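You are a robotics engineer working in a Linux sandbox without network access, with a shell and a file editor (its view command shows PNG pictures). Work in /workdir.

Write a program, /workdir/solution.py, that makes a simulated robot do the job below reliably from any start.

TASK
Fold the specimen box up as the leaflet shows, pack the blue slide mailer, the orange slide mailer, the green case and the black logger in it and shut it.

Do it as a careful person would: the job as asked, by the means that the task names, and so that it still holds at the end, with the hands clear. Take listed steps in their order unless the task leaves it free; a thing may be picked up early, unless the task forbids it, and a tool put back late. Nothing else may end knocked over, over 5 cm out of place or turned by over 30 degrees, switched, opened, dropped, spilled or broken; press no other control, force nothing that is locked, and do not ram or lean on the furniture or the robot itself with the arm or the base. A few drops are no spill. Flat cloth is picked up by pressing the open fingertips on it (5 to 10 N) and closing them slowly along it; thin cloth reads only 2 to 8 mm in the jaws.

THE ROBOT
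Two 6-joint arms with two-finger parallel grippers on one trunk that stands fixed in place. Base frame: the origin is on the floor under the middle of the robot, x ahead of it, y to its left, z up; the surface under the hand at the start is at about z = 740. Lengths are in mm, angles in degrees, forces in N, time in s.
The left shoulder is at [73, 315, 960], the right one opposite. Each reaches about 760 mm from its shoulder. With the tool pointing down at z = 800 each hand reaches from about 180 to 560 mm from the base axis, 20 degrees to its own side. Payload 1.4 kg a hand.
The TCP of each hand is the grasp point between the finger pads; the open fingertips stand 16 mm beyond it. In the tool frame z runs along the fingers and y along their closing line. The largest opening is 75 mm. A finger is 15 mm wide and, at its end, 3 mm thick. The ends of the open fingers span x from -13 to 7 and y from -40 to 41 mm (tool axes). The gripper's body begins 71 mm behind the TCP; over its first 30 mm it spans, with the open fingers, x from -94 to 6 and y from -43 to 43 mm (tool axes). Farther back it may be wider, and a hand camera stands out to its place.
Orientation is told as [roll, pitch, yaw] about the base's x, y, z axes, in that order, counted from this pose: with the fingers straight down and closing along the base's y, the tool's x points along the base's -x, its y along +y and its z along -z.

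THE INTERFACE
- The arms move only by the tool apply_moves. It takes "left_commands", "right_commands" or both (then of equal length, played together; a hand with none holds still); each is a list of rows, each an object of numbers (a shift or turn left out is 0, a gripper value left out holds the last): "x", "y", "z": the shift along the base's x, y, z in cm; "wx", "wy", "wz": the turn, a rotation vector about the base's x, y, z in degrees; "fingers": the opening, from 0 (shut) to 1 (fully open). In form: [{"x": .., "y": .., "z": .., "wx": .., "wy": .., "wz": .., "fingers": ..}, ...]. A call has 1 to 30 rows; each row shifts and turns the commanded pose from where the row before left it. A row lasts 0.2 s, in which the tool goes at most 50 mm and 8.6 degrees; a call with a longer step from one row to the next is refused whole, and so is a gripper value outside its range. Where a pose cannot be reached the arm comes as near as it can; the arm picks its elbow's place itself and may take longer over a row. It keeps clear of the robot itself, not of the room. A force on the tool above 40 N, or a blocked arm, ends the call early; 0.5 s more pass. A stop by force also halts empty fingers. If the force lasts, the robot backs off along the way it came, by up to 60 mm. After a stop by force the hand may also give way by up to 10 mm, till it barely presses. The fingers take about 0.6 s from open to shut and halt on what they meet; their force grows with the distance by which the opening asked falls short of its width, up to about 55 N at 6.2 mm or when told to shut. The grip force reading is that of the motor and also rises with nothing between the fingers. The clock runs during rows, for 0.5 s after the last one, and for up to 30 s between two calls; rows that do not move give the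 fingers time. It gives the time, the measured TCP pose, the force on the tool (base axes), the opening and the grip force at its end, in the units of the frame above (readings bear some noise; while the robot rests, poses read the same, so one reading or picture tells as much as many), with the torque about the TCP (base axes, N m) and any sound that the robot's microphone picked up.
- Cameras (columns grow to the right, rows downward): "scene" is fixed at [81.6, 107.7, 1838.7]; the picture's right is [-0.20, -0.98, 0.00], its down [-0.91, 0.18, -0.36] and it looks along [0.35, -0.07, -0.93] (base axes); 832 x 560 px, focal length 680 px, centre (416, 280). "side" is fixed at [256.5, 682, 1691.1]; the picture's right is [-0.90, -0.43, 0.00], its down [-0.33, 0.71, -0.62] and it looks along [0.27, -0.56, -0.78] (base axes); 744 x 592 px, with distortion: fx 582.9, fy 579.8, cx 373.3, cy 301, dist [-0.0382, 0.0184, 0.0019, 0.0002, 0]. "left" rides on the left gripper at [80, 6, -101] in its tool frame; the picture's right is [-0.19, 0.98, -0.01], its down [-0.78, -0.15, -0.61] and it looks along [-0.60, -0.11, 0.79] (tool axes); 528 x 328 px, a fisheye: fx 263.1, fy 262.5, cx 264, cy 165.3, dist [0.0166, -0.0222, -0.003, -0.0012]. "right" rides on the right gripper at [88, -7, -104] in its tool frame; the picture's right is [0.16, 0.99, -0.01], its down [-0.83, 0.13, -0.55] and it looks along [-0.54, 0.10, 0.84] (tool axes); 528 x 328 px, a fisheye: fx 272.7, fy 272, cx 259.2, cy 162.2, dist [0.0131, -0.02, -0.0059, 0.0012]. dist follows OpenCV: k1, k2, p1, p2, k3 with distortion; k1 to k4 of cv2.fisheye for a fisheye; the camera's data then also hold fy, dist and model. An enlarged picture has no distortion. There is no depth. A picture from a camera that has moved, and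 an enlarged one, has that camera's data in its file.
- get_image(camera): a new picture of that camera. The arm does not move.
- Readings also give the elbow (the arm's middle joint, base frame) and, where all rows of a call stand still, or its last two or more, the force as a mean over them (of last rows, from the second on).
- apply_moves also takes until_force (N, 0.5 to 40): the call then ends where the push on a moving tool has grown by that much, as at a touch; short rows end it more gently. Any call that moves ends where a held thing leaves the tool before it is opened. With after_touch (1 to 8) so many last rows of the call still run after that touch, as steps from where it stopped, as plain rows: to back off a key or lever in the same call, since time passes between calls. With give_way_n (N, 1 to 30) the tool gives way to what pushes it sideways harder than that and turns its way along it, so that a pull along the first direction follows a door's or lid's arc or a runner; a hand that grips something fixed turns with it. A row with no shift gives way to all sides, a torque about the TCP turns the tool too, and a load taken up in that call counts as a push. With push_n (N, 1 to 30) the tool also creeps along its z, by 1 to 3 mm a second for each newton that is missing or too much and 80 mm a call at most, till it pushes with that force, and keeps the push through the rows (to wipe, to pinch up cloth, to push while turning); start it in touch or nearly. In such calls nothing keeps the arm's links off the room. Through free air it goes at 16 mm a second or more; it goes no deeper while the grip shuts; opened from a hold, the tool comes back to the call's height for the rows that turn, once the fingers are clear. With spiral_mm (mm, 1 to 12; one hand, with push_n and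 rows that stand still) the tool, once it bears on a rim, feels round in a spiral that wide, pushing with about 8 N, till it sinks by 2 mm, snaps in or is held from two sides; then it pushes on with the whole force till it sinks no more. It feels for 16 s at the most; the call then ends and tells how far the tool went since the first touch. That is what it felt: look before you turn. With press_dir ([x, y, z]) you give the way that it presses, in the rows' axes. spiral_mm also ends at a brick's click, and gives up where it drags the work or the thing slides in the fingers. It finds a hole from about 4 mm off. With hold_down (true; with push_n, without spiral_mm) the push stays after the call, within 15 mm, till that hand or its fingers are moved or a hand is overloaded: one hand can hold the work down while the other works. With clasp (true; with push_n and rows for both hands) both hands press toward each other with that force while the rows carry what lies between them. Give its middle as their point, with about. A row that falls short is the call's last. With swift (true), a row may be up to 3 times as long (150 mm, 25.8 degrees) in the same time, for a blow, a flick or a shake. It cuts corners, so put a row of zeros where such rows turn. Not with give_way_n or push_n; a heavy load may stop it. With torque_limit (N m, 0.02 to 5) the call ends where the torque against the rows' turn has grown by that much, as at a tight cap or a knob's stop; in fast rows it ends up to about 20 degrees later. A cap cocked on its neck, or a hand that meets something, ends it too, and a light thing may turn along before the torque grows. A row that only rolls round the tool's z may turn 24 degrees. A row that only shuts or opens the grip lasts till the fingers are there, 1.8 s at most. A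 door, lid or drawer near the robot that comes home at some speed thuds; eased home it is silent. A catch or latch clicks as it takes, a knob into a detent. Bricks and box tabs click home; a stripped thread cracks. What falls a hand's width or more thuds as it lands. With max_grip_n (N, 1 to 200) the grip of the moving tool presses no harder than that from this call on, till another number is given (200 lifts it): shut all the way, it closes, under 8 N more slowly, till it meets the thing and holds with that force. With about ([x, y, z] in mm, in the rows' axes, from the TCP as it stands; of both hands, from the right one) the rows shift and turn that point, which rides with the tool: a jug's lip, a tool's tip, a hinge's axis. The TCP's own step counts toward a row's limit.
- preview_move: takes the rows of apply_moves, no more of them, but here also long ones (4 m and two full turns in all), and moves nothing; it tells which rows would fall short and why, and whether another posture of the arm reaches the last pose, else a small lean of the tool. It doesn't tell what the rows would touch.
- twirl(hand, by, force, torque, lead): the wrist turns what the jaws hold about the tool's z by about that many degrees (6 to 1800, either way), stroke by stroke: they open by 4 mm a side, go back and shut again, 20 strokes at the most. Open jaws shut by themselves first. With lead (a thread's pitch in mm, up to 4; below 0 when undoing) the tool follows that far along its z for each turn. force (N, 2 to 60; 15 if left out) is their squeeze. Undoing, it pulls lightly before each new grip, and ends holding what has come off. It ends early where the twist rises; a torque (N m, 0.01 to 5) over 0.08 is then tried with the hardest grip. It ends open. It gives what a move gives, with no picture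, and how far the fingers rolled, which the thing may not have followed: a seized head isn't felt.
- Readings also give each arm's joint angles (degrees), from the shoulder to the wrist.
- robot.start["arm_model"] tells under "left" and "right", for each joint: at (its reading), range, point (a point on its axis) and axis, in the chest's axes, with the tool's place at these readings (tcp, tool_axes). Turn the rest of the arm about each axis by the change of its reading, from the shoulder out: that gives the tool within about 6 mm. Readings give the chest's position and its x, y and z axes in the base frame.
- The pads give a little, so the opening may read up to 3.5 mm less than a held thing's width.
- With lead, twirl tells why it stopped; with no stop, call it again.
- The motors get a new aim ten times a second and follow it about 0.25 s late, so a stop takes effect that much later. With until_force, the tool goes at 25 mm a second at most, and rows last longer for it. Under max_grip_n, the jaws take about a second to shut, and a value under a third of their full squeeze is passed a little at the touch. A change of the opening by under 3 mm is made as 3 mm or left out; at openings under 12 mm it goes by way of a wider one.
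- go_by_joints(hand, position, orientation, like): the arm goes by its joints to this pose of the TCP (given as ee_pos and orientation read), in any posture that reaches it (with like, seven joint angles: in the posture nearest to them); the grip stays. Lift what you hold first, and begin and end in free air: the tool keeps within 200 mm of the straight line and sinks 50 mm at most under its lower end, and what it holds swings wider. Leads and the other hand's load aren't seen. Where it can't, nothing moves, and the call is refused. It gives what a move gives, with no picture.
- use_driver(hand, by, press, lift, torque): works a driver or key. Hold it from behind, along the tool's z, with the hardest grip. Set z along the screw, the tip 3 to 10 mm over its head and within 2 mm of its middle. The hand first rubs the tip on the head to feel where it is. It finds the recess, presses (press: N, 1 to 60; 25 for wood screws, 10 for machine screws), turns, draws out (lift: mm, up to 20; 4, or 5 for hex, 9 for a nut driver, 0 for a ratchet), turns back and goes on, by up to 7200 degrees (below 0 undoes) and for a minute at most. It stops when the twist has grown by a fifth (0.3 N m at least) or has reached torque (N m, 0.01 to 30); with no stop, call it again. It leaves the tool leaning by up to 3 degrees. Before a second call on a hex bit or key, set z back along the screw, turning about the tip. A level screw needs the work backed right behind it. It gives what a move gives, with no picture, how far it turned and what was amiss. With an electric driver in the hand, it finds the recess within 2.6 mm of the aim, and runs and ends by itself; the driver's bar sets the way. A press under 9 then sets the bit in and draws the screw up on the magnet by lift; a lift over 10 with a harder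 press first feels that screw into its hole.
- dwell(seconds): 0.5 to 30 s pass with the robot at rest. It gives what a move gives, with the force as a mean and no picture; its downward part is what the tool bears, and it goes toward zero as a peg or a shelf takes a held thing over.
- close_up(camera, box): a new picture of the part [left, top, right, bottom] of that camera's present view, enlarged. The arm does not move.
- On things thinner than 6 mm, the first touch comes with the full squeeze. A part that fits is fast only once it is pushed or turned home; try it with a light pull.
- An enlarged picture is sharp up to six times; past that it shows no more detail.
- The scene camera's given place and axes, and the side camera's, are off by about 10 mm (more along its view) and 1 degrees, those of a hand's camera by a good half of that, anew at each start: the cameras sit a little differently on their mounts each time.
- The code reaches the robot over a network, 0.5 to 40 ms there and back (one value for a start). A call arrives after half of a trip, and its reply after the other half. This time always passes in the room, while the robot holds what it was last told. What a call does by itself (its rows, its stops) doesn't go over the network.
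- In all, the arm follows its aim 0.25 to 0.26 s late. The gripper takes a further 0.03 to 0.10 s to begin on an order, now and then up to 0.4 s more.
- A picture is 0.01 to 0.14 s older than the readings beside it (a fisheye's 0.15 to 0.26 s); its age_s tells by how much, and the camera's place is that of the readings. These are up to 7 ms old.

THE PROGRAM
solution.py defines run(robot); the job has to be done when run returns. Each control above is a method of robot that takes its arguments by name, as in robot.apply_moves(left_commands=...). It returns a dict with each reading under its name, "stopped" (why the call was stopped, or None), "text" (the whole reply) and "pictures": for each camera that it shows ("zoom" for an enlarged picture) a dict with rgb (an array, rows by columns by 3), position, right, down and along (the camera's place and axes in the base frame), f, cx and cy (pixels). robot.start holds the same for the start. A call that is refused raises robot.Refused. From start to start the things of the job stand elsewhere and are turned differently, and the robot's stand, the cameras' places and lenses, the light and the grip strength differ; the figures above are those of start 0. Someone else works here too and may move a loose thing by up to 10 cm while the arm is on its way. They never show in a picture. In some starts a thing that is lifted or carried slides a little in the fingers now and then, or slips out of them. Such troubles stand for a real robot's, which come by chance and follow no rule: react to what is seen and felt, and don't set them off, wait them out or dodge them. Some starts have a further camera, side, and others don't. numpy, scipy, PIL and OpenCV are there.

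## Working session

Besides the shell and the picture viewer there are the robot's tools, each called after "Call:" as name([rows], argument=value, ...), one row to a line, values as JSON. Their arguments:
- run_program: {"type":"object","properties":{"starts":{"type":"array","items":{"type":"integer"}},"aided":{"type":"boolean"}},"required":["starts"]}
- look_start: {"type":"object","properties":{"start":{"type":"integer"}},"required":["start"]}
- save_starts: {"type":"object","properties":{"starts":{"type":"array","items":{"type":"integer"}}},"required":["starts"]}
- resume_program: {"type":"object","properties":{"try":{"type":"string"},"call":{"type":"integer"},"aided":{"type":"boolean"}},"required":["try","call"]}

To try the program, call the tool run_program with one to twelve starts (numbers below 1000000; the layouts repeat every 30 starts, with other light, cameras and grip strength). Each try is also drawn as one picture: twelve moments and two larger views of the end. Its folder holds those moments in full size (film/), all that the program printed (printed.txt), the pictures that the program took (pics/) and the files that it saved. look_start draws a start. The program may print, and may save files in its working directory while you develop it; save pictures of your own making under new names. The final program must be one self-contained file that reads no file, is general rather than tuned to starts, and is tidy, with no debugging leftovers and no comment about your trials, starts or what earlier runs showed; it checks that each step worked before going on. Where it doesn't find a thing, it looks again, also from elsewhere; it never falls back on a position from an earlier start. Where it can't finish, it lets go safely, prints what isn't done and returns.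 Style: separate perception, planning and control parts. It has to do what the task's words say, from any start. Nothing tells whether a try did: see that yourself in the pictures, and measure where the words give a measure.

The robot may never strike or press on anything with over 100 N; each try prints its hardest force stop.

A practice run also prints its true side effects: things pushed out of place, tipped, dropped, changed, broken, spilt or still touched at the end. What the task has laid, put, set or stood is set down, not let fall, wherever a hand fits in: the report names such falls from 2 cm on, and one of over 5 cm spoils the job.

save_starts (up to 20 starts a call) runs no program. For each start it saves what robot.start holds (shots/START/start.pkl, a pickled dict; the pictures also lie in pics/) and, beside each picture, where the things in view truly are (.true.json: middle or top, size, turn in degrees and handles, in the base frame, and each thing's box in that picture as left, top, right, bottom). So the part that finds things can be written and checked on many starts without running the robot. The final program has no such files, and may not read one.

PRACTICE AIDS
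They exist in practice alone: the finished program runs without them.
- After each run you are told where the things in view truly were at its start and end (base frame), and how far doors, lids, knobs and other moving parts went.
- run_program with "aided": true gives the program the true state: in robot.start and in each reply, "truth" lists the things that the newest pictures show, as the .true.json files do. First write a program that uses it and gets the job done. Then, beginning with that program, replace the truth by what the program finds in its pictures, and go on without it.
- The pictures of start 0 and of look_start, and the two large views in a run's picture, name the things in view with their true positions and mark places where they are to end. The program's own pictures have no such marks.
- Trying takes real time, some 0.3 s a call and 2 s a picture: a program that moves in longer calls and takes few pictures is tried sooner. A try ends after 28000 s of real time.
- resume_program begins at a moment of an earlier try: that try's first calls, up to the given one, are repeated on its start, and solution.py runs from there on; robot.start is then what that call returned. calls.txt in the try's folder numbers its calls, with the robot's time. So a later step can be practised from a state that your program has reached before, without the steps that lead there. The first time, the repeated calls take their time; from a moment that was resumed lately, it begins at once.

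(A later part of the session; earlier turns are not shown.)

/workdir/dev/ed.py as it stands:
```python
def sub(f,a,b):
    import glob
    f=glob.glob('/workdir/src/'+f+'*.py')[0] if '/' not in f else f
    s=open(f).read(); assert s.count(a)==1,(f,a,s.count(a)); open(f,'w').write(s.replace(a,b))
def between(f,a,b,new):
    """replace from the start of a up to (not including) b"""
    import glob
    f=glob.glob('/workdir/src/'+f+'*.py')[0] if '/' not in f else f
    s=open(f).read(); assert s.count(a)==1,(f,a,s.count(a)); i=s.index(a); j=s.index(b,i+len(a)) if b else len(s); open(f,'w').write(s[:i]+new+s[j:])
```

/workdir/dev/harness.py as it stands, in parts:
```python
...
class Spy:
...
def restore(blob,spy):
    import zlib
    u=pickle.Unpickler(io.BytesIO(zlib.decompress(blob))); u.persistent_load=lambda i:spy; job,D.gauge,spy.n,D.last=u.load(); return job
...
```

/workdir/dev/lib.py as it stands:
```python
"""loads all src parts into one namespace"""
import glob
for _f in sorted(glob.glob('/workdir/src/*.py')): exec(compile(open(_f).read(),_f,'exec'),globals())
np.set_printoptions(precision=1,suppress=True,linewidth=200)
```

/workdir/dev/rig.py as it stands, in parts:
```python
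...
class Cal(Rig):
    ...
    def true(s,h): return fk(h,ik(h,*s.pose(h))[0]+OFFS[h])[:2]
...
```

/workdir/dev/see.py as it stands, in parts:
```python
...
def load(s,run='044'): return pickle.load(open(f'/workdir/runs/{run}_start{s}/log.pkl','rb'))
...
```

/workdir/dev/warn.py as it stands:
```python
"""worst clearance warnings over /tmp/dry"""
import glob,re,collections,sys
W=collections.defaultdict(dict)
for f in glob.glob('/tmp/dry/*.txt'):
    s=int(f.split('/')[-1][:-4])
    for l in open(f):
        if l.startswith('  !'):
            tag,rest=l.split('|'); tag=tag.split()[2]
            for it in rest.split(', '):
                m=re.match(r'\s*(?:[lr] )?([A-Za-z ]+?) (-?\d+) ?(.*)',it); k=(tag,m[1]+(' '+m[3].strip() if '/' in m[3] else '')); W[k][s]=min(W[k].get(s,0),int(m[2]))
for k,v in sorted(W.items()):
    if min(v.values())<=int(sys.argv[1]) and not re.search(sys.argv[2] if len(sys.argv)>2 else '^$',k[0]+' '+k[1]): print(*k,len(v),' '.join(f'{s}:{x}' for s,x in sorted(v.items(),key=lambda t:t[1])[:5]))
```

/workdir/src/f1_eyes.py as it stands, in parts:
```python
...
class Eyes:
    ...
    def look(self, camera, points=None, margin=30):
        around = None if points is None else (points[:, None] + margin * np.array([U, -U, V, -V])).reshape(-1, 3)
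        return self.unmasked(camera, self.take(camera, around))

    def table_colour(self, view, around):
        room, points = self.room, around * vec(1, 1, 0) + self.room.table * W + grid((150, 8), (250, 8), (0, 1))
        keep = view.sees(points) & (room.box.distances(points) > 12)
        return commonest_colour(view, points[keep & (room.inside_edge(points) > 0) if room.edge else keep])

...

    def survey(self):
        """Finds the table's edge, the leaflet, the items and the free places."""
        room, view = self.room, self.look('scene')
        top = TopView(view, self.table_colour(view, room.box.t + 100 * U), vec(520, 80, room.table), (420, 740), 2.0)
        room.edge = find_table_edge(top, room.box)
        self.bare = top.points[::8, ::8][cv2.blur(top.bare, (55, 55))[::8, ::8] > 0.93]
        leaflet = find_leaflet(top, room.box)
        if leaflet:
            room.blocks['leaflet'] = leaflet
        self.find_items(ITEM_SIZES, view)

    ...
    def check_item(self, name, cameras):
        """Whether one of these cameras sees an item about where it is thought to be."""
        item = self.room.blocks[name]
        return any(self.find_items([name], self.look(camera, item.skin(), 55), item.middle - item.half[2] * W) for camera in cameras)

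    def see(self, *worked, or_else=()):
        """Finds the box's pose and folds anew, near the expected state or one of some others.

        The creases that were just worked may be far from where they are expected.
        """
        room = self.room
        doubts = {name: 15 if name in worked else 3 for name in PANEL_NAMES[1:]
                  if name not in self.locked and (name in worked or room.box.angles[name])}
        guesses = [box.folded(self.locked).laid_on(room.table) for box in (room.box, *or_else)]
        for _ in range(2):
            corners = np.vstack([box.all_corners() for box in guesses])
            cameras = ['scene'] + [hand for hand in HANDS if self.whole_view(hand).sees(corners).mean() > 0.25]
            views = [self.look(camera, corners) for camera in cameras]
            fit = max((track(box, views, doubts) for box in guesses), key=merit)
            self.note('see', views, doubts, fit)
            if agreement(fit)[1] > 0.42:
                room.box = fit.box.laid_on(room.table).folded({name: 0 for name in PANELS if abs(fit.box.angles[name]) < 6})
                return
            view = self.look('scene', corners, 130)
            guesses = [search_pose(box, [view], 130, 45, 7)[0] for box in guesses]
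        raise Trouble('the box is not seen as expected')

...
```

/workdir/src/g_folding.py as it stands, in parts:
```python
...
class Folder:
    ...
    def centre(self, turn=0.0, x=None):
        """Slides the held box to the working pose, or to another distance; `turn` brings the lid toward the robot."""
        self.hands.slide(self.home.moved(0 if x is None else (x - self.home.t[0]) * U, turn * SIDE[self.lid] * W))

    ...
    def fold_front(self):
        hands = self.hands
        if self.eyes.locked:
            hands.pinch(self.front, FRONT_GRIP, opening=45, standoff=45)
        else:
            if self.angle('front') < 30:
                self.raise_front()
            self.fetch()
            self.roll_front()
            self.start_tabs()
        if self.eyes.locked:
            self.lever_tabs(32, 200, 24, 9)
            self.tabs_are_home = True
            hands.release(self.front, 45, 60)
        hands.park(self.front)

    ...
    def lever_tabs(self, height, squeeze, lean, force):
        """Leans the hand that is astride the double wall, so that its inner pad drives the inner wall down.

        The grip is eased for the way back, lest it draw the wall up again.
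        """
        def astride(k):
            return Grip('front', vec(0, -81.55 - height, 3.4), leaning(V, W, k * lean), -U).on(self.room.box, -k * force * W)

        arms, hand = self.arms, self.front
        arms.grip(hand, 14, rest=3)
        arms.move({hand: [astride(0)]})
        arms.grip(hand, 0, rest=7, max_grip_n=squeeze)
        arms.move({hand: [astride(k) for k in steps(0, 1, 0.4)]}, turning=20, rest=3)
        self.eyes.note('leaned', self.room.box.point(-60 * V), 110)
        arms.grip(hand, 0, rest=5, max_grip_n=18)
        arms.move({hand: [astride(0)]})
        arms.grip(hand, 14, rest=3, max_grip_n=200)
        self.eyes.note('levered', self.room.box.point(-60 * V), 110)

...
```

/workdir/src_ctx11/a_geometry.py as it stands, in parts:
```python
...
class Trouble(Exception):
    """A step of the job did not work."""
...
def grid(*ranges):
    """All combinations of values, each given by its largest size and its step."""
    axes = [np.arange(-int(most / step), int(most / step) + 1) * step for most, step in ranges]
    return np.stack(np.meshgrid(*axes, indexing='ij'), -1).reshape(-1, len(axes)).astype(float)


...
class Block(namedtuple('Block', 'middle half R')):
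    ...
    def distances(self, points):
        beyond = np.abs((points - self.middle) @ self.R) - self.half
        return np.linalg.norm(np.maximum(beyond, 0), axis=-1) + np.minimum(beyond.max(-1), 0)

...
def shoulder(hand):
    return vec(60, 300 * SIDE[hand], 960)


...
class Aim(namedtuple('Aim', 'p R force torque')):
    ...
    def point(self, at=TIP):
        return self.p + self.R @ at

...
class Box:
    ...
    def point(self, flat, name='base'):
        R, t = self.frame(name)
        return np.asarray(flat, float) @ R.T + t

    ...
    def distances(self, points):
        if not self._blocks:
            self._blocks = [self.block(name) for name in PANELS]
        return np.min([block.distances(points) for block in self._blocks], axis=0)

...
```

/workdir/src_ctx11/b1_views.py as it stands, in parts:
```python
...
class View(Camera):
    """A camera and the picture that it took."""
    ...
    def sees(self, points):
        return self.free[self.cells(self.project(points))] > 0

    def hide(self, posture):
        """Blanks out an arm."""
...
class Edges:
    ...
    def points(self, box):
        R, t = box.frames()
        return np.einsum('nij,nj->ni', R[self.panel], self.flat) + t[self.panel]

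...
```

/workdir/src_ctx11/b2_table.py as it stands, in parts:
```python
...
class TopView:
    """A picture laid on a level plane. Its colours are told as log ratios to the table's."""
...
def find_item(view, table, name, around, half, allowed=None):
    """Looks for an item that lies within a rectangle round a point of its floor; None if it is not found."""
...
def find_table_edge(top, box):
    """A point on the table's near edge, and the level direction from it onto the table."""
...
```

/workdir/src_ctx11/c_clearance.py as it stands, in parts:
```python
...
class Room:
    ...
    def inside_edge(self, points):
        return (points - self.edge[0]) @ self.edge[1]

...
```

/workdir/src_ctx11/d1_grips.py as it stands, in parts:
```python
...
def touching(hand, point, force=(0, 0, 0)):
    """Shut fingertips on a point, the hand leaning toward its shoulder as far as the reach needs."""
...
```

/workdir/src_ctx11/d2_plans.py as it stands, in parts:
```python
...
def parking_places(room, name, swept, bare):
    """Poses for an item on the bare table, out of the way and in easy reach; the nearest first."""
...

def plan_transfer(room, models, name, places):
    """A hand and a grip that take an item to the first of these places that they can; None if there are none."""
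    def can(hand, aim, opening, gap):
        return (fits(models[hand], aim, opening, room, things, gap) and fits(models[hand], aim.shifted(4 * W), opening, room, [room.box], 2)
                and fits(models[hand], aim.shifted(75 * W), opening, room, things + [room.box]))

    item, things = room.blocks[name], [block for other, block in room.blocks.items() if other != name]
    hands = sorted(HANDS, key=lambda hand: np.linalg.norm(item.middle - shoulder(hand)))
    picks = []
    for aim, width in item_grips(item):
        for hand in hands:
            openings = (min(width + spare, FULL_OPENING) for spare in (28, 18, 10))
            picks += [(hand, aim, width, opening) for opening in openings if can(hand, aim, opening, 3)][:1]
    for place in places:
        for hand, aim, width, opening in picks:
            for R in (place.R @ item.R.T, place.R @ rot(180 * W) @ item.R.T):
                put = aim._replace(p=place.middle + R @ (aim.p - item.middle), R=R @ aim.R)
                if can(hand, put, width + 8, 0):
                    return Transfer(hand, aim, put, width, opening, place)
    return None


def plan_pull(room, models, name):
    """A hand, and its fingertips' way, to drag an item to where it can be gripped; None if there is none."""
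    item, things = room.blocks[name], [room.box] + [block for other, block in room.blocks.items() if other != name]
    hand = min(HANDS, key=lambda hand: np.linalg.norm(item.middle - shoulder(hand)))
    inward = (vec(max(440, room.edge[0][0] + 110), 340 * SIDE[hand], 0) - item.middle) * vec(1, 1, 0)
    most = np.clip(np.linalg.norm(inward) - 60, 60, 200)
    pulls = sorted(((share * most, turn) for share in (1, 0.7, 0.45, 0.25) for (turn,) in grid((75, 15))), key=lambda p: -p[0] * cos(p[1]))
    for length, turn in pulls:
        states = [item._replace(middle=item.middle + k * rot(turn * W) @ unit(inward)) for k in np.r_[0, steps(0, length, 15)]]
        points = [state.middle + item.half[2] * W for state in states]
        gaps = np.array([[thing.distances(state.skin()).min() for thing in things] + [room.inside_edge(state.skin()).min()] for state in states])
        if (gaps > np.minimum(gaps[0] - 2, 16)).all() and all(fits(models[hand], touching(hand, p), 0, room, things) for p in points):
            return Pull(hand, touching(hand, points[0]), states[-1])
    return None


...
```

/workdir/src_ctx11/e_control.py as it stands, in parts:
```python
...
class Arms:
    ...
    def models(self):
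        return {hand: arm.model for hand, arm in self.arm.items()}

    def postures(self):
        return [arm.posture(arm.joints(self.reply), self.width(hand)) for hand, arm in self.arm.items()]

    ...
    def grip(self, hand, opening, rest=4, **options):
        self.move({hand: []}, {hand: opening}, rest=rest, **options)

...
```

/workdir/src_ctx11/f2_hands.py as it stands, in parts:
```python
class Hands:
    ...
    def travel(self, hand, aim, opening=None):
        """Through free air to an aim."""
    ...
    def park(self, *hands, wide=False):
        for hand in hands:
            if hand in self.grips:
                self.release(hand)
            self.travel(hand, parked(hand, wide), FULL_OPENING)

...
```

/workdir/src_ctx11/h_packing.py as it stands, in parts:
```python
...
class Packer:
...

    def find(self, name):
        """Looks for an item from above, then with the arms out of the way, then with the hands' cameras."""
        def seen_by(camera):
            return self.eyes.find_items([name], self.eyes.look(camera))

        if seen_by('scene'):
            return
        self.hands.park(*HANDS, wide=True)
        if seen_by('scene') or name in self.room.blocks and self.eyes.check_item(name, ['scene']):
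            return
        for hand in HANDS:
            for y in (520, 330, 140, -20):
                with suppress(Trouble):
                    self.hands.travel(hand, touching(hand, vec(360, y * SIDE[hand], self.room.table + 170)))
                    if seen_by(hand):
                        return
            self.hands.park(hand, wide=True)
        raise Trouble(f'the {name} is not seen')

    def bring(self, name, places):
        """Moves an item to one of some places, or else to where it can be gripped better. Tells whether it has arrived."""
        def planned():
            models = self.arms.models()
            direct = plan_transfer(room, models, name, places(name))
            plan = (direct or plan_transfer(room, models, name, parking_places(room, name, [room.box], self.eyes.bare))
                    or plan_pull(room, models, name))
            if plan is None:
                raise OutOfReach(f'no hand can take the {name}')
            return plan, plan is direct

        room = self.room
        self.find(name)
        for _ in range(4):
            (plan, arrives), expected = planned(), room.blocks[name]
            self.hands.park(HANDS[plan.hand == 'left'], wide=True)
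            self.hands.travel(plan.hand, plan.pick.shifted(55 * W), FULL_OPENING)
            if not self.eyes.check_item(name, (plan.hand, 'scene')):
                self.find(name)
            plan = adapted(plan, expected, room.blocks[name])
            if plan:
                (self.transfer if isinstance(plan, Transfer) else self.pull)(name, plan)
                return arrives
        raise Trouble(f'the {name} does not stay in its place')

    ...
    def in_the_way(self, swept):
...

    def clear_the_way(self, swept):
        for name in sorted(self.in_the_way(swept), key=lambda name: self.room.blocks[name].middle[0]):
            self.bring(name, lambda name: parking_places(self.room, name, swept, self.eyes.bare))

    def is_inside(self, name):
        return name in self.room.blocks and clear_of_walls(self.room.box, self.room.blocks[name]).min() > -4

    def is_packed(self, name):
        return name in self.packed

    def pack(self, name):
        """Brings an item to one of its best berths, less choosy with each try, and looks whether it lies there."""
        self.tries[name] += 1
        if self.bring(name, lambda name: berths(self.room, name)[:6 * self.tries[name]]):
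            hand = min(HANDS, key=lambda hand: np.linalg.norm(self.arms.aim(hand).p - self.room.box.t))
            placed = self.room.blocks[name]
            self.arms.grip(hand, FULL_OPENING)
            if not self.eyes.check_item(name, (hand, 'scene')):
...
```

View /workdir/pics/m.png

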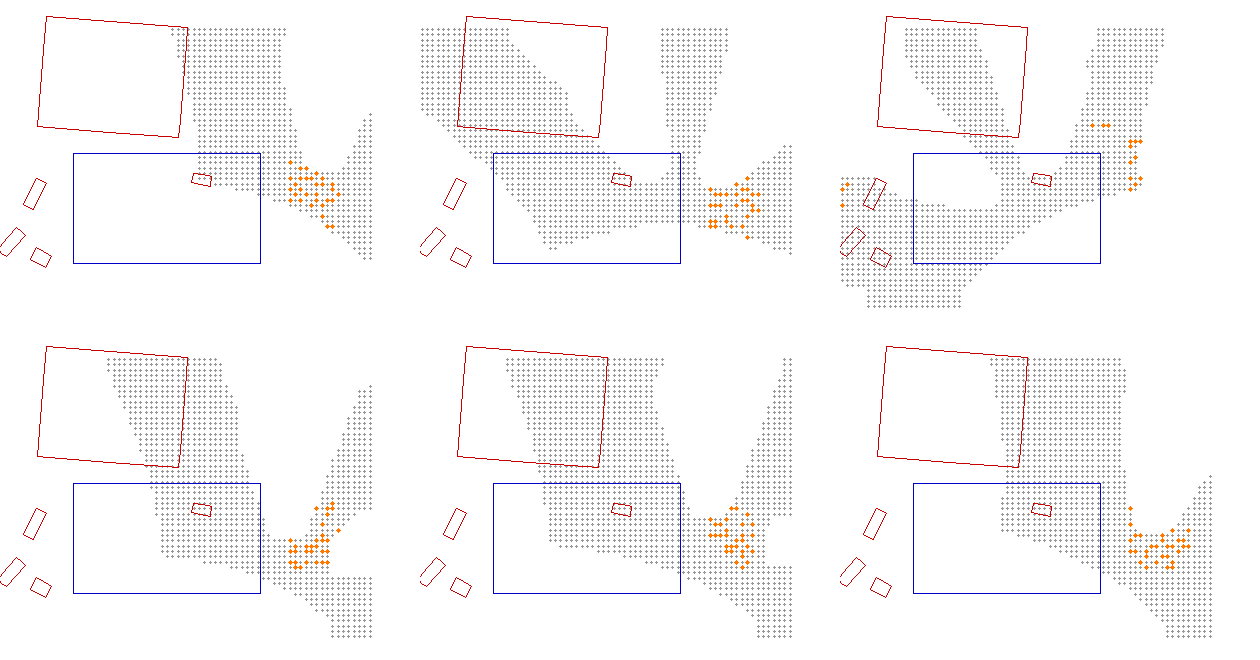

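```bash
cd /workdir; PYTHONPATH=dev python3 - <<'E'
from ed import *
between('h_','    def find(self, name):','    def bring(self','''    def sweep(self, hand, is_enough):
        """Carries a hand's camera over its side of the table till one of its views is enough. Tells whether one is."""
        for y in (520, 330, 140, -20):
            with suppress(Trouble):
                self.hands.travel(hand, touching(hand, vec(360, y * SIDE[hand], self.room.table + 170)), FULL_OPENING)
                if is_enough(self.eyes.look(hand)):
                    return True
        self.hands.park(hand, wide=True)
        return False

    def find(self, name):
        """Looks for an item from above, then with the arms out of the way, then with the hands' cameras."""
        eyes, item = self.eyes, self.room.blocks.get(name)
        seen_in = partial(eyes.find_items, [name])
        if seen_in(eyes.look('scene')):
            return
        self.hands.park(*HANDS, wide=True)
        if seen_in(eyes.look('scene')) or item and eyes.check_item(name, ['scene']):
            return
        if not any(self.sweep(hand, seen_in) for hand in (hands_near(item) if item else HANDS)):
            raise Trouble(f'the {name} is not seen')

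''')
sub('h_',"""        room = self.room
        self.find(name)
""","""        room = self.room
        if self.eyes.scene.sees(room.blocks[name].middle + grid((60, 60), (60, 60), (0, 1))).all():
            self.find(name)
""")
between('h_','    def clear_the_way(self, swept):','    def is_inside(self','''    def clear_the_way(self, swept):
        """Moves items aside. Where no free place is known that a hand can bring one to, that hand's camera looks for more."""
        def places(name):
            return parking_places(self.room, name, swept, self.eyes.bare)

        def has_place(name, view=None):
            if view:
                self.eyes.add_bare_places(self.eyes.top_view(view, self.room.blocks[name].middle))
            return plan_transfer(self.room, self.arms.models(), name, places(name)) is not None

        for name in sorted(self.in_the_way(swept), key=lambda name: self.room.blocks[name].middle[0]):
            if not has_place(name):
                self.hands.park(*HANDS, wide=True)
                self.sweep(hands_near(self.room.blocks[name])[0], partial(has_place, name))
            self.bring(name, places)

''')
sub('d2','def plan_transfer(','''def hands_near(item):
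    return sorted(HANDS, key=lambda hand: np.linalg.norm(item.middle - shoulder(hand)))


def plan_transfer(''')
sub('d2',"    hands = sorted(HANDS, key=lambda hand: np.linalg.norm(item.middle - shoulder(hand)))\n","")
sub('d2',"        for hand in hands:\n            openings","        for hand in hands_near(item):\n            openings")
sub('d2',"hand = min(HANDS, key=lambda hand: np.linalg.norm(item.middle - shoulder(hand)))","hand = hands_near(item)[0]")
between('f1','    def survey(self):','        leaflet = find_leaflet','''    def top_view(self, view, near):
        """All the table, in colours relative to its own near a point."""
        colour = self.table_colour(view, near)
        if colour is None:
            raise Trouble('the table is not seen')
        return TopView(view, colour, vec(520, 80, self.room.table), (420, 740), 2.0)

    def add_bare_places(self, top):
        seen = top.points[::8, ::8][cv2.blur(top.bare, (55, 55))[::8, ::8] > 0.93]
        self.bare = np.unique(np.vstack([self.bare, seen]), axis=0)

    def survey(self):
        """Finds the table's edge, the leaflet, the items and the free places anew."""
        room, view = self.room, self.look('scene')
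        top = self.top_view(view, room.box.t + 100 * U)
        room.edge, self.bare = find_table_edge(top, room.box), np.zeros((0, 3))
        self.add_bare_places(top)
''')
sub('g_',"self.lever_tabs(32, 200, 24, 9)","self.lever_tabs(35, 200, 24, 10)")
sub('g_',"""        arms.grip(hand, 0, rest=5, max_grip_n=18)
""","""        for eased in (min(squeeze, 34), 18):
            arms.grip(hand, 0, rest=4, max_grip_n=eased)
""")
E
cd dev; cat > t42.py <<'E'
"""false item detections: search again with the found one excluded"""
from harness import *
import json
class F:
    Refused=Exception; start=pickle.load(open('/workdir/shots/0/start.pkl','rb'))
n=bad=0
for r in sorted(glob.glob('/workdir/runs/063*')+glob.glob('/workdir/runs/053*'))[int(sys.argv[1])::2]:
    H=pickle.load(open(f'{r}/hist.pkl','rb')); job=restore(H[0]['blob'],Spy(F)); room,eyes=job.room,job.eyes; eyes.__dict__.pop('locked',0); true=dict(room.blocks)
    p=[p for p in sorted(glob.glob(r+'/pics/*_scene.png')) if int(p.split('/')[-1][:3])>=H[0]['n']-3][0]
    v=eyes.scene; d=dict(right=v.R[:,0],down=v.R[:,1],along=v.R[:,2],position=v.t,f=v.focal[0],fy=v.focal[1],cx=v.centre[0]+.5,cy=v.centre[1]+.5,rgb=cv2.imread(p)[...,::-1].copy()); view=View(d)
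    for P in job.arms.postures(): view.hide(P)
    table=eyes.table_colour(view,room.box.t+100*U)
    for name in ITEM_SIZES:
        ok=lambda pts:(room.inside_edge(pts)>-5)&(true['leaflet'].distances(pts)>5)&(true[name].distances(pts)>50)
        it=find_item(view,table,name,vec(500,60,room.table),(340,680),ok); n+=1
        if it: print(r[-8:],name,it.middle.round(),true[name].middle.round())
print(n)
E
python3 t42.py 0 & python3 t42.py 1; wait
```

```text
40
40
```

```bash
cd /workdir/dev; ./dryall 2 99; ./sum | grep -v 's;== DONE;$'; python3 warn.py -4 'crease.* flap$' | cut -c1-170; cd ..; dev/stub "go(robot)"
```

```text
raise_blank:125<fold_sides:78<achieve:98 Cplate 1 12:-6
set_down:104<transfer:92<bring:64 Cplate 1 12:-5
set_down:105<transfer:92<bring:64 Cplate 1 12:-7
set_down:109<transfer:92<bring:64 Cplate 1 12:-7
set_down:110<transfer:92<bring:64 Cplate 1 12:-4
transfer:80<bring:64<pack:142 flap 3 15:-11 2:-7 0:-1
transfer:81<bring:64<pack:142 flap 2 15:-12 2:-3
transfer:88<bring:64<pack:142 flap 3 2:-7 0:-2 15:0
```

Call:
run_program(starts=[983,1021,1025,1027,1030,1032,1038,1040,1042,1044,1046,1035], aided=true)

```text
start 983: the program ran to its end; ended at 1283 s after 644 calls; force stops 0; side effects: none; picture: runs/064_start983/film.png
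truly, at the start (base frame, mm): specimen box middle [347.0, 115.0, 732.0], turned 169.0 degrees; blue slide mailer middle [294.0, 415.0, 740.0], turned 139.0 degrees; specimen box inside top [347.0, 113.0, 733.0], turned 169.0 degrees; orange slide mailer middle [438.0, 344.0, 740.0], turned 154.0 degrees; green case middle [248.0, 326.0, 739.0], turned -121.0 degrees; black logger middle [484.0, -155.0, 739.0], turned 81.0 degrees; specimen box back wall middle [327.0, 10.0, 732.0], turned to -0.0 degrees (shut 90.0, open 0.0); specimen box right back ear middle [212.0, 33.0, 732.0], turned to 0.0 degrees (shut 90.0, open 0.0); specimen box lid middle [307.0, -90.0, 732.0], turned to -0.0 degrees (shut 90.0, open 0.0); specimen box right lid wing middle [202.0, -73.0, 732.0], turned to 0.0 degrees (shut 90.0, open 0.0); specimen box inner wall middle [379.0, 276.0, 732.0], turned to -0.0 degrees (shut 90.0, open 0.0); specimen box wall top middle [374.0, 248.0, 732.0], turned to -0.0 degrees (shut 90.0, open 0.0); specimen box right side middle [233.0, 138.0, 732.0], turned to -0.0 degrees (shut 90.0, open 0.0); specimen box right front ear middle [253.0, 243.0, 732.0], turned to -0.0 degrees (shut 90.0, open 0.0); specimen box left back ear middle [442.0, -12.0, 732.0], turned to 0.0 degrees (shut 90.0, open 0.0); specimen box front wall middle [368.0, 220.0, 732.0], turned to -0.0 degrees (shut 90.0, open 0.0)
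truly, at the end (base frame, mm): specimen box middle [403.0, 5.0, 732.0], turned -180.0 degrees; blue slide mailer middle [423.0, -27.0, 743.0], turned 180.0 degrees; specimen box inside top [403.0, 3.0, 733.0], turned -180.0 degrees; orange slide mailer middle [425.0, 25.0, 743.0], turned 180.0 degrees; green case middle [347.0, -30.0, 742.0], turned -1.0 degrees; black logger middle [354.0, 29.0, 742.0], turned 91.0 degrees; specimen box right front ear middle [340.0, 83.0, 757.0], turned to 89.6 degrees (shut 90.0, open 0.0); specimen box right back ear middle [340.0, -74.0, 757.0], turned to 89.5 degrees (shut 90.0, open 0.0); specimen box wall top middle [403.0, 83.0, 783.0], turned to 89.3 degrees (shut 90.0, open 0.0); specimen box front wall middle [403.0, 87.0, 757.0], turned to 89.4 degrees (shut 90.0, open 0.0); specimen box back wall middle [403.0, -78.0, 757.0], turned to 87.7 degrees (shut 90.0, open 0.0); specimen box inner wall middle [403.0, 79.0, 758.0], turned to 90.0 degrees (shut 90.0, open 0.0); specimen box lid flap middle [403.0, 75.0, 755.0], turned to 84.8 degrees (shut 90.0, open 0.0); specimen box left front ear middle [465.0, 83.0, 757.0], turned to 89.6 degrees (shut 90.0, open 0.0); specimen box left back ear middle [466.0, -74.0, 757.0], turned to 89.5 degrees (shut 90.0, open 0.0)
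truly, parts that move: specimen box back wall turns from 90 (shut) to 0 (open) degrees: -0 at the start, -11.7 to 90.5 on the way, 87.7 at the end; specimen box right back ear turns from 90 (shut) to 0 (open) degrees: 0 at the start, -27.8 to 158.1 on the way, 89.5 at the end; specimen box lid turns from 90 (shut) to 0 (open) degrees: -0 at the start, -2 to 94.8 on the way, 94.8 at the end; specimen box right lid wing turns from 90 (shut) to 0 (open) degrees: 0 at the start, 0 to 152.6 on the way, 90.5 at the end; specimen box inner wall turns from 90 (shut) to 0 (open) degrees: -0 at the start, -0 to 105 on the way, 90 at the end; specimen box wall top turns from 90 (shut) to 0 (open) degrees: -0 at the start, -0.1 to 98.3 on the way, 89.3 at the end; specimen box right side turns from 90 (shut) to 0 (open) degrees: -0 at the start, -0 to 147.5 on the way, 89.7 at the end; specimen box right front ear turns from 90 (shut) to 0 (open) degrees: -0 at the start, -27.5 to 156.3 on the way, 89.6 at the end

start 1021: the program ran to its end; ended at 1307 s after 645 calls; force stops 0; side effects: none; picture: runs/064_start1021/film.png
truly, at the start (base frame, mm): specimen box middle [484.0, 71.0, 736.0], turned -3.0 degrees; blue slide mailer middle [579.0, 525.0, 743.0], turned 86.0 degrees; specimen box inside top [484.0, 73.0, 737.0], turned -3.0 degrees; orange slide mailer middle [480.0, -222.0, 743.0], turned 102.0 degrees; green case middle [533.0, 467.0, 743.0], turned 109.0 degrees; black logger middle [365.0, 497.0, 743.0], turned 113.0 degrees; specimen box left lid wing middle [390.0, 290.0, 736.0], turned to 0.0 degrees (shut 90.0, open 0.0); specimen box left back ear middle [373.0, 185.0, 736.0], turned to 0.0 degrees (shut 90.0, open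 0.0); specimen box lid middle [496.0, 280.0, 736.0], turned to 0.0 degrees (shut 90.0, open 0.0); specimen box left side middle [367.0, 78.0, 736.0], turned to 0.0 degrees (shut 90.0, open 0.0); specimen box lid flap middle [502.0, 378.0, 736.0], turned to 0.0 degrees (shut 90.0, open 0.0); specimen box back wall middle [490.0, 179.0, 736.0], turned to -0.0 degrees (shut 90.0, open 0.0); specimen box inner wall middle [474.0, -93.0, 736.0], turned to -0.0 degrees (shut 90.0, open 0.0); specimen box wall top middle [476.0, -64.0, 736.0], turned to -0.0 degrees (shut 90.0, open 0.0); specimen box left front ear middle [361.0, -29.0, 736.0], turned to -0.0 degrees (shut 90.0, open 0.0); specimen box front wall middle [478.0, -36.0, 736.0], turned to -0.0 degrees (shut 90.0, open 0.0)
truly, at the end (base frame, mm): specimen box middle [406.0, -6.0, 736.0], turned -1.0 degrees; blue slide mailer middle [429.0, 26.0, 746.0], turned 179.0 degrees; specimen box inside top [406.0, -4.0, 737.0], turned -1.0 degrees; orange slide mailer middle [428.0, -27.0, 746.0], turned 179.0 degrees; green case middle [354.0, 29.0, 746.0], turned 179.0 degrees; black logger middle [357.0, -33.0, 746.0], turned 89.0 degrees; specimen box wall top middle [405.0, -85.0, 787.0], turned to 87.0 degrees (shut 90.0, open 0.0); specimen box front wall middle [405.0, -88.0, 761.0], turned to 89.5 degrees (shut 90.0, open 0.0); specimen box inner wall middle [405.0, -81.0, 762.0], turned to 93.5 degrees (shut 90.0, open 0.0); specimen box right front ear middle [467.0, -85.0, 761.0], turned to 89.6 degrees (shut 90.0, open 0.0); specimen box lid flap middle [405.0, -77.0, 760.0], turned to 83.7 degrees (shut 90.0, open 0.0); specimen box left front ear middle [343.0, -84.0, 761.0], turned to 89.6 degrees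 (shut 90.0, open 0.0); specimen box lid middle [406.0, 1.0, 784.0], turned to 94.6 degrees (shut 90.0, open 0.0); specimen box right side middle [497.0, -7.0, 761.0], turned to 89.7 degrees (shut 90.0, open 0.0); specimen box right lid wing middle [493.0, -2.0, 764.0], turned to 89.9 degrees (shut 90.0, open 0.0); specimen box left side middle [314.0, -5.0, 761.0], turned to 89.7 degrees (shut 90.0, open 0.0)
truly, parts that move: specimen box left lid wing turns from 90 (shut) to 0 (open) degrees: 0 at the start, 0 to 153.8 on the way, 91 at the end; specimen box left back ear turns from 90 (shut) to 0 (open) degrees: 0 at the start, -22.8 to 157.7 on the way, 89.3 at the end; specimen box lid turns from 90 (shut) to 0 (open) degrees: 0 at the start, -1.6 to 94.6 on the way, 94.6 at the end; specimen box left side turns from 90 (shut) to 0 (open) degrees: 0 at the start, -1.7 to 145.8 on the way, 89.7 at the end; specimen box lid flap turns from 90 (shut) to 0 (open) degrees: 0 at the start, -22 to 102.7 on the way, 83.7 at the end; specimen box back wall turns from 90 (shut) to 0 (open) degrees: -0 at the start, -14.4 to 90.5 on the way, 87.6 at the end; specimen box inner wall turns from 90 (shut) to 0 (open) degrees: -0 at the start, -0 to 110 on the way, 93.5 at the end; specimen box wall top turns from 90 (shut) to 0 (open) degrees: -0 at the start, -0.1 to 98.1 on the way, 87 at the end

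start 1025: the program ran to its end; ended at 1276 s after 629 calls; force stops 0; side effects: none; picture: runs/064_start1025/film.png
truly, at the start (base frame, mm): specimen box middle [503.0, 62.0, 739.0], turned 167.0 degrees; blue slide mailer middle [657.0, 304.0, 746.0], turned 134.0 degrees; specimen box inside top [503.0, 61.0, 740.0], turned 167.0 degrees; orange slide mailer middle [435.0, 378.0, 746.0], turned -79.0 degrees; green case middle [325.0, 122.0, 746.0], turned 68.0 degrees; black logger middle [485.0, -367.0, 746.0], turned -21.0 degrees; specimen box right front ear middle [414.0, 194.0, 739.0], turned to -0.0 degrees (shut 90.0, open 0.0); specimen box right side middle [389.0, 90.0, 739.0], turned to 0.0 degrees (shut 90.0, open 0.0); specimen box right back ear middle [364.0, -14.0, 739.0], turned to 0.0 degrees (shut 90.0, open 0.0); specimen box right lid wing middle [350.0, -119.0, 739.0], turned to 0.0 degrees (shut 90.0, open 0.0); specimen box front wall middle [528.0, 167.0, 739.0], turned to -0.0 degrees (shut 90.0, open 0.0); specimen box wall top middle [535.0, 195.0, 739.0], turned to -0.0 degrees (shut 90.0, open 0.0); specimen box inner wall middle [541.0, 223.0, 739.0], turned to -0.0 degrees (shut 90.0, open 0.0); specimen box back wall middle [478.0, -42.0, 739.0], turned to -0.0 degrees (shut 90.0, open 0.0); specimen box lid middle [454.0, -141.0, 739.0], turned to 0.0 degrees (shut 90.0, open 0.0); specimen box lid flap middle [432.0, -236.0, 739.0], turned to 0.0 degrees (shut 90.0, open 0.0)
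truly, at the end (base frame, mm): specimen box middle [401.0, 0.0, 739.0], turned 179.0 degrees; blue slide mailer middle [423.0, -34.0, 749.0], turned 179.0 degrees; specimen box inside top [401.0, -2.0, 740.0], turned 179.0 degrees; orange slide mailer middle [423.0, 19.0, 749.0], turned -1.0 degrees; green case middle [351.0, -35.0, 749.0], turned 179.0 degrees; black logger middle [350.0, 23.0, 749.0], turned 90.0 degrees; specimen box right front ear middle [340.0, 79.0, 765.0], turned to 89.6 degrees (shut 90.0, open 0.0); specimen box right back ear middle [337.0, -78.0, 765.0], turned to 89.5 degrees (shut 90.0, open 0.0); specimen box wall top middle [402.0, 78.0, 790.0], turned to 91.3 degrees (shut 90.0, open 0.0); specimen box front wall middle [402.0, 81.0, 765.0], turned to 89.5 degrees (shut 90.0, open 0.0); specimen box back wall middle [400.0, -83.0, 765.0], turned to 87.7 degrees (shut 90.0, open 0.0); specimen box inner wall middle [402.0, 75.0, 765.0], turned to 89.3 degrees (shut 90.0, open 0.0); specimen box lid flap middle [402.0, 70.0, 762.0], turned to 83.5 degrees (shut 90.0, open 0.0); specimen box left front ear middle [464.0, 77.0, 765.0], turned to 89.6 degrees (shut 90.0, open 0.0); specimen box left back ear middle [463.0, -79.0, 765.0], turned to 89.5 degrees (shut 90.0, open 0.0)
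truly, parts that move: specimen box right front ear turns from 90 (shut) to 0 (open) degrees: -0 at the start, -27 to 157 on the way, 89.6 at the end; specimen box right side turns from 90 (shut) to 0 (open) degrees: 0 at the start, 0 to 147.3 on the way, 89.7 at the end; specimen box right back ear turns from 90 (shut) to 0 (open) degrees: 0 at the start, -27.4 to 158.4 on the way, 89.5 at the end; specimen box right lid wing turns from 90 (shut) to 0 (open) degrees: 0 at the start, 0 to 154.2 on the way, 91.3 at the end; specimen box front wall turns from 90 (shut) to 0 (open) degrees: -0 at the start, -1.8 to 90.5 on the way, 89.5 at the end; specimen box wall top turns from 90 (shut) to 0 (open) degrees: -0 at the start, -0.1 to 98.1 on the way, 91.3 at the end; specimen box inner wall turns from 90 (shut) to 0 (open) degrees: -0 at the start, -0 to 99.8 on the way, 89.3 at the end; specimen box back wall turns from 90 (shut) to 0 (open) degrees: -0 at the start, -14.7 to 89.4 on the way, 87.7 at the end

start 1027: the program ran to its end; ended at 1235 s after 619 calls; force stops 0; side effects: none; picture: runs/064_start1027/film.png
truly, at the start (base frame, mm): specimen box middle [412.0, 131.0, 737.0], turned 143.0 degrees; blue slide mailer middle [508.0, 516.0, 744.0], turned 87.0 degrees; specimen box inside top [411.0, 130.0, 738.0], turned 143.0 degrees; orange slide mailer middle [390.0, -275.0, 744.0], turned 88.0 degrees; green case middle [589.0, 402.0, 745.0], turned 19.0 degrees; black logger middle [341.0, 456.0, 744.0], turned 32.0 degrees; specimen box lid middle [285.0, -36.0, 737.0], turned to -0.0 degrees (shut 90.0, open 0.0); specimen box right lid wing middle [198.0, 26.0, 737.0], turned to 0.0 degrees (shut 90.0, open 0.0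); specimen box back wall middle [347.0, 45.0, 737.0], turned to -0.0 degrees (shut 90.0, open 0.0); specimen box lid flap middle [227.0, -114.0, 737.0], turned to 0.0 degrees (shut 90.0, open 0.0); specimen box right back ear middle [254.0, 116.0, 737.0], turned to 0.0 degrees (shut 90.0, open 0.0); specimen box left lid wing middle [368.0, -103.0, 737.0], turned to 0.0 degrees (shut 90.0, open 0.0); specimen box right front ear middle [383.0, 287.0, 737.0], turned to -0.0 degrees (shut 90.0, open 0.0); specimen box left back ear middle [440.0, -25.0, 737.0], turned to 0.0 degrees (shut 90.0, open 0.0); specimen box right side middle [318.0, 202.0, 737.0], turned to 0.0 degrees (shut 90.0, open 0.0); specimen box left side middle [505.0, 60.0, 737.0], turned to -0.0 degrees (shut 90.0, open 0.0)
truly, at the end (base frame, mm): specimen box middle [400.0, 4.0, 737.0], turned -180.0 degrees; blue slide mailer middle [419.0, -27.0, 747.0], turned -1.0 degrees; specimen box inside top [400.0, 2.0, 738.0], turned -180.0 degrees; orange slide mailer middle [424.0, 29.0, 747.0], turned 180.0 degrees; green case middle [345.0, -27.0, 748.0], turned 0.0 degrees; black logger middle [349.0, 30.0, 747.0], turned -91.0 degrees; specimen box right front ear middle [338.0, 82.0, 763.0], turned to 89.6 degrees (shut 90.0, open 0.0); specimen box right back ear middle [337.0, -75.0, 763.0], turned to 89.5 degrees (shut 90.0, open 0.0); specimen box wall top middle [400.0, 83.0, 788.0], turned to 86.8 degrees (shut 90.0, open 0.0); specimen box front wall middle [400.0, 86.0, 763.0], turned to 89.4 degrees (shut 90.0, open 0.0); specimen box back wall middle [400.0, -79.0, 763.0], turned to 87.7 degrees (shut 90.0, open 0.0); specimen box inner wall middle [400.0, 79.0, 763.0], turned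 to 92.4 degrees (shut 90.0, open 0.0); specimen box lid flap middle [400.0, 74.0, 760.0], turned to 84.9 degrees (shut 90.0, open 0.0); specimen box left front ear middle [463.0, 82.0, 763.0], turned to 89.6 degrees (shut 90.0, open 0.0); specimen box left back ear middle [463.0, -74.0, 763.0], turned to 89.5 degrees (shut 90.0, open 0.0)
truly, parts that move: specimen box lid turns from 90 (shut) to 0 (open) degrees: -0 at the start, -1.8 to 94.8 on the way, 94.8 at the end; specimen box right lid wing turns from 90 (shut) to 0 (open) degrees: 0 at the start, 0 to 153.3 on the way, 91 at the end; specimen box back wall turns from 90 (shut) to 0 (open) degrees: -0 at the start, -12.9 to 90.5 on the way, 87.7 at the end; specimen box lid flap turns from 90 (shut) to 0 (open) degrees: 0 at the start, -19.8 to 103.8 on the way, 84.9 at the end; specimen box right back ear turns from 90 (shut) to 0 (open) degrees: 0 at the start, -26.7 to 158.1 on the way, 89.5 at the end; specimen box left lid wing turns from 90 (shut) to 0 (open) degrees: 0 at the start, 0 to 155 on the way, 91.8 at the end; specimen box right front ear turns from 90 (shut) to 0 (open) degrees: -0 at the start, -26.3 to 156.5 on the way, 89.6 at the end; specimen box left back ear turns from 90 (shut) to 0 (open) degrees: 0 at the start, -23.5 to 158.1 on the way, 89.5 at the end

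start 1030: the program ran to its end; ended at 1326 s after 699 calls; force stops 0; side effects: none; picture: runs/064_start1030/film.png
truly, at the start (base frame, mm): specimen box middle [550.0, 119.0, 736.0], turned 163.0 degrees; blue slide mailer middle [552.0, 377.0, 744.0], turned -25.0 degrees; specimen box inside top [549.0, 117.0, 737.0], turned 163.0 degrees; orange slide mailer middle [414.0, 265.0, 744.0], turned -117.0 degrees; green case middle [502.0, -290.0, 743.0], turned -5.0 degrees; black logger middle [701.0, 517.0, 743.0], turned -123.0 degrees; specimen box right lid wing middle [385.0, -53.0, 736.0], turned to 0.0 degrees (shut 90.0, open 0.0); specimen box right back ear middle [406.0, 51.0, 736.0], turned to 0.0 degrees (shut 90.0, open 0.0); specimen box lid middle [488.0, -81.0, 736.0], turned to 0.0 degrees (shut 90.0, open 0.0); specimen box lid flap middle [459.0, -174.0, 736.0], turned to 0.0 degrees (shut 90.0, open 0.0); specimen box back wall middle [518.0, 16.0, 736.0], turned to -0.0 degrees (shut 90.0, open 0.0); specimen box right side middle [438.0, 153.0, 736.0], turned to 0.0 degrees (shut 90.0, open 0.0); specimen box left lid wing middle [589.0, -116.0, 736.0], turned to 0.0 degrees (shut 90.0, open 0.0); specimen box left back ear middle [630.0, -18.0, 736.0], turned to 0.0 degrees (shut 90.0, open 0.0); specimen box right front ear middle [470.0, 256.0, 736.0], turned to -0.0 degrees (shut 90.0, open 0.0)
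truly, at the end (base frame, mm): specimen box middle [430.0, 3.0, 736.0], turned 180.0 degrees; blue slide mailer middle [456.0, -25.0, 747.0], turned -1.0 degrees; specimen box inside top [430.0, 2.0, 737.0], turned 180.0 degrees; green case middle [370.0, -31.0, 746.0], turned 0.0 degrees; black logger middle [378.0, 37.0, 753.0], turned 90.0 degrees; specimen box right front ear middle [368.0, 82.0, 762.0], turned to 89.6 degrees (shut 90.0, open 0.0); specimen box right back ear middle [366.0, -75.0, 762.0], turned to 89.5 degrees (shut 90.0, open 0.0); specimen box wall top middle [430.0, 82.0, 787.0], turned to 87.2 degrees (shut 90.0, open 0.0); specimen box front wall middle [430.0, 85.0, 762.0], turned to 89.4 degrees (shut 90.0, open 0.0); specimen box inner wall middle [430.0, 78.0, 762.0], turned to 92.0 degrees (shut 90.0, open 0.0); specimen box back wall middle [429.0, -79.0, 762.0], turned to 87.7 degrees (shut 90.0, open 0.0); specimen box lid flap middle [430.0, 73.0, 759.0], turned to 84.8 degrees (shut 90.0, open 0.0); specimen box left front ear middle [492.0, 81.0, 762.0], turned to 89.6 degrees (shut 90.0, open 0.0); specimen box left back ear middle [492.0, -75.0, 762.0], turned to 89.5 degrees (shut 90.0, open 0.0)
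truly, parts that move: specimen box right lid wing turns from 90 (shut) to 0 (open) degrees: 0 at the start, 0 to 150.7 on the way, 89.1 at the end; specimen box right back ear turns from 90 (shut) to 0 (open) degrees: 0 at the start, -23 to 158.1 on the way, 89.5 at the end; specimen box lid turns from 90 (shut) to 0 (open) degrees: 0 at the start, -2.5 to 94.8 on the way, 94.8 at the end; specimen box lid flap turns from 90 (shut) to 0 (open) degrees: 0 at the start, -14.9 to 103.3 on the way, 84.8 at the end; specimen box back wall turns from 90 (shut) to 0 (open) degrees: -0 at the start, -12.2 to 90.5 on the way, 87.7 at the end; specimen box right side turns from 90 (shut) to 0 (open) degrees: 0 at the start, -1.5 to 145.9 on the way, 89.7 at the end; specimen box left lid wing turns from 90 (shut) to 0 (open) degrees: 0 at the start, 0 to 150.7 on the way, 89.2 at the end; specimen box left back ear turns from 90 (shut) to 0 (open) degrees: 0 at the start, -24.2 to 157.8 on the way, 89.5 at the end

start 1032: the program ran to its end; ended at 1187 s after 592 calls; force stops 0; side effects: none; picture: runs/064_start1032/film.png
truly, at the start (base frame, mm): specimen box middle [451.0, 144.0, 735.0], turned 8.0 degrees; blue slide mailer middle [399.0, -141.0, 743.0], turned -2.0 degrees; specimen box inside top [450.0, 145.0, 736.0], turned 8.0 degrees; orange slide mailer middle [352.0, 561.0, 743.0], turned 134.0 degrees; green case middle [585.0, 462.0, 742.0], turned -133.0 degrees; black logger middle [593.0, 306.0, 742.0], turned -53.0 degrees; specimen box left front ear middle [350.0, 21.0, 735.0], turned to -0.0 degrees (shut 90.0, open 0.0); specimen box left lid wing middle [315.0, 339.0, 735.0], turned to 0.0 degrees (shut 90.0,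 open 0.0); specimen box left side middle [335.0, 127.0, 735.0], turned to 0.0 degrees (shut 90.0, open 0.0); specimen box lid middle [421.0, 351.0, 735.0], turned to 0.0 degrees (shut 90.0, open 0.0); specimen box left back ear middle [320.0, 233.0, 735.0], turned to 0.0 degrees (shut 90.0, open 0.0); specimen box lid flap middle [407.0, 447.0, 735.0], turned to 0.0 degrees (shut 90.0, open 0.0); specimen box back wall middle [435.0, 250.0, 735.0], turned to -0.0 degrees (shut 90.0, open 0.0); specimen box front wall middle [466.0, 38.0, 735.0], turned to -0.0 degrees (shut 90.0, open 0.0); specimen box wall top middle [470.0, 9.0, 735.0], turned to -0.0 degrees (shut 90.0, open 0.0); specimen box inner wall middle [474.0, -19.0, 735.0], turned to -0.0 degrees (shut 90.0, open 0.0)
truly, at the end (base frame, mm): specimen box middle [394.0, 2.0, 735.0], turned 0.0 degrees; blue slide mailer middle [418.0, 34.0, 746.0], turned 0.0 degrees; specimen box inside top [394.0, 4.0, 736.0], turned 0.0 degrees; orange slide mailer middle [410.0, -22.0, 746.0], turned -180.0 degrees; green case middle [339.0, 41.0, 745.0], turned -180.0 degrees; black logger middle [342.0, -19.0, 745.0], turned -89.0 degrees; specimen box left front ear middle [332.0, -76.0, 760.0], turned to 89.6 degrees (shut 90.0, open 0.0); specimen box wall top middle [394.0, -76.0, 786.0], turned to 89.2 degrees (shut 90.0, open 0.0); specimen box left back ear middle [330.0, 80.0, 760.0], turned to 89.5 degrees (shut 90.0, open 0.0); specimen box front wall middle [394.0, -80.0, 760.0], turned to 89.4 degrees (shut 90.0, open 0.0); specimen box inner wall middle [394.0, -73.0, 761.0], turned to 90.1 degrees (shut 90.0, open 0.0); specimen box back wall middle [394.0, 85.0, 760.0], turned to 87.7 degrees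 (shut 90.0, open 0.0); specimen box lid flap middle [394.0, -68.0, 758.0], turned to 84.8 degrees (shut 90.0, open 0.0); specimen box right back ear middle [457.0, 81.0, 760.0], turned to 89.5 degrees (shut 90.0, open 0.0)
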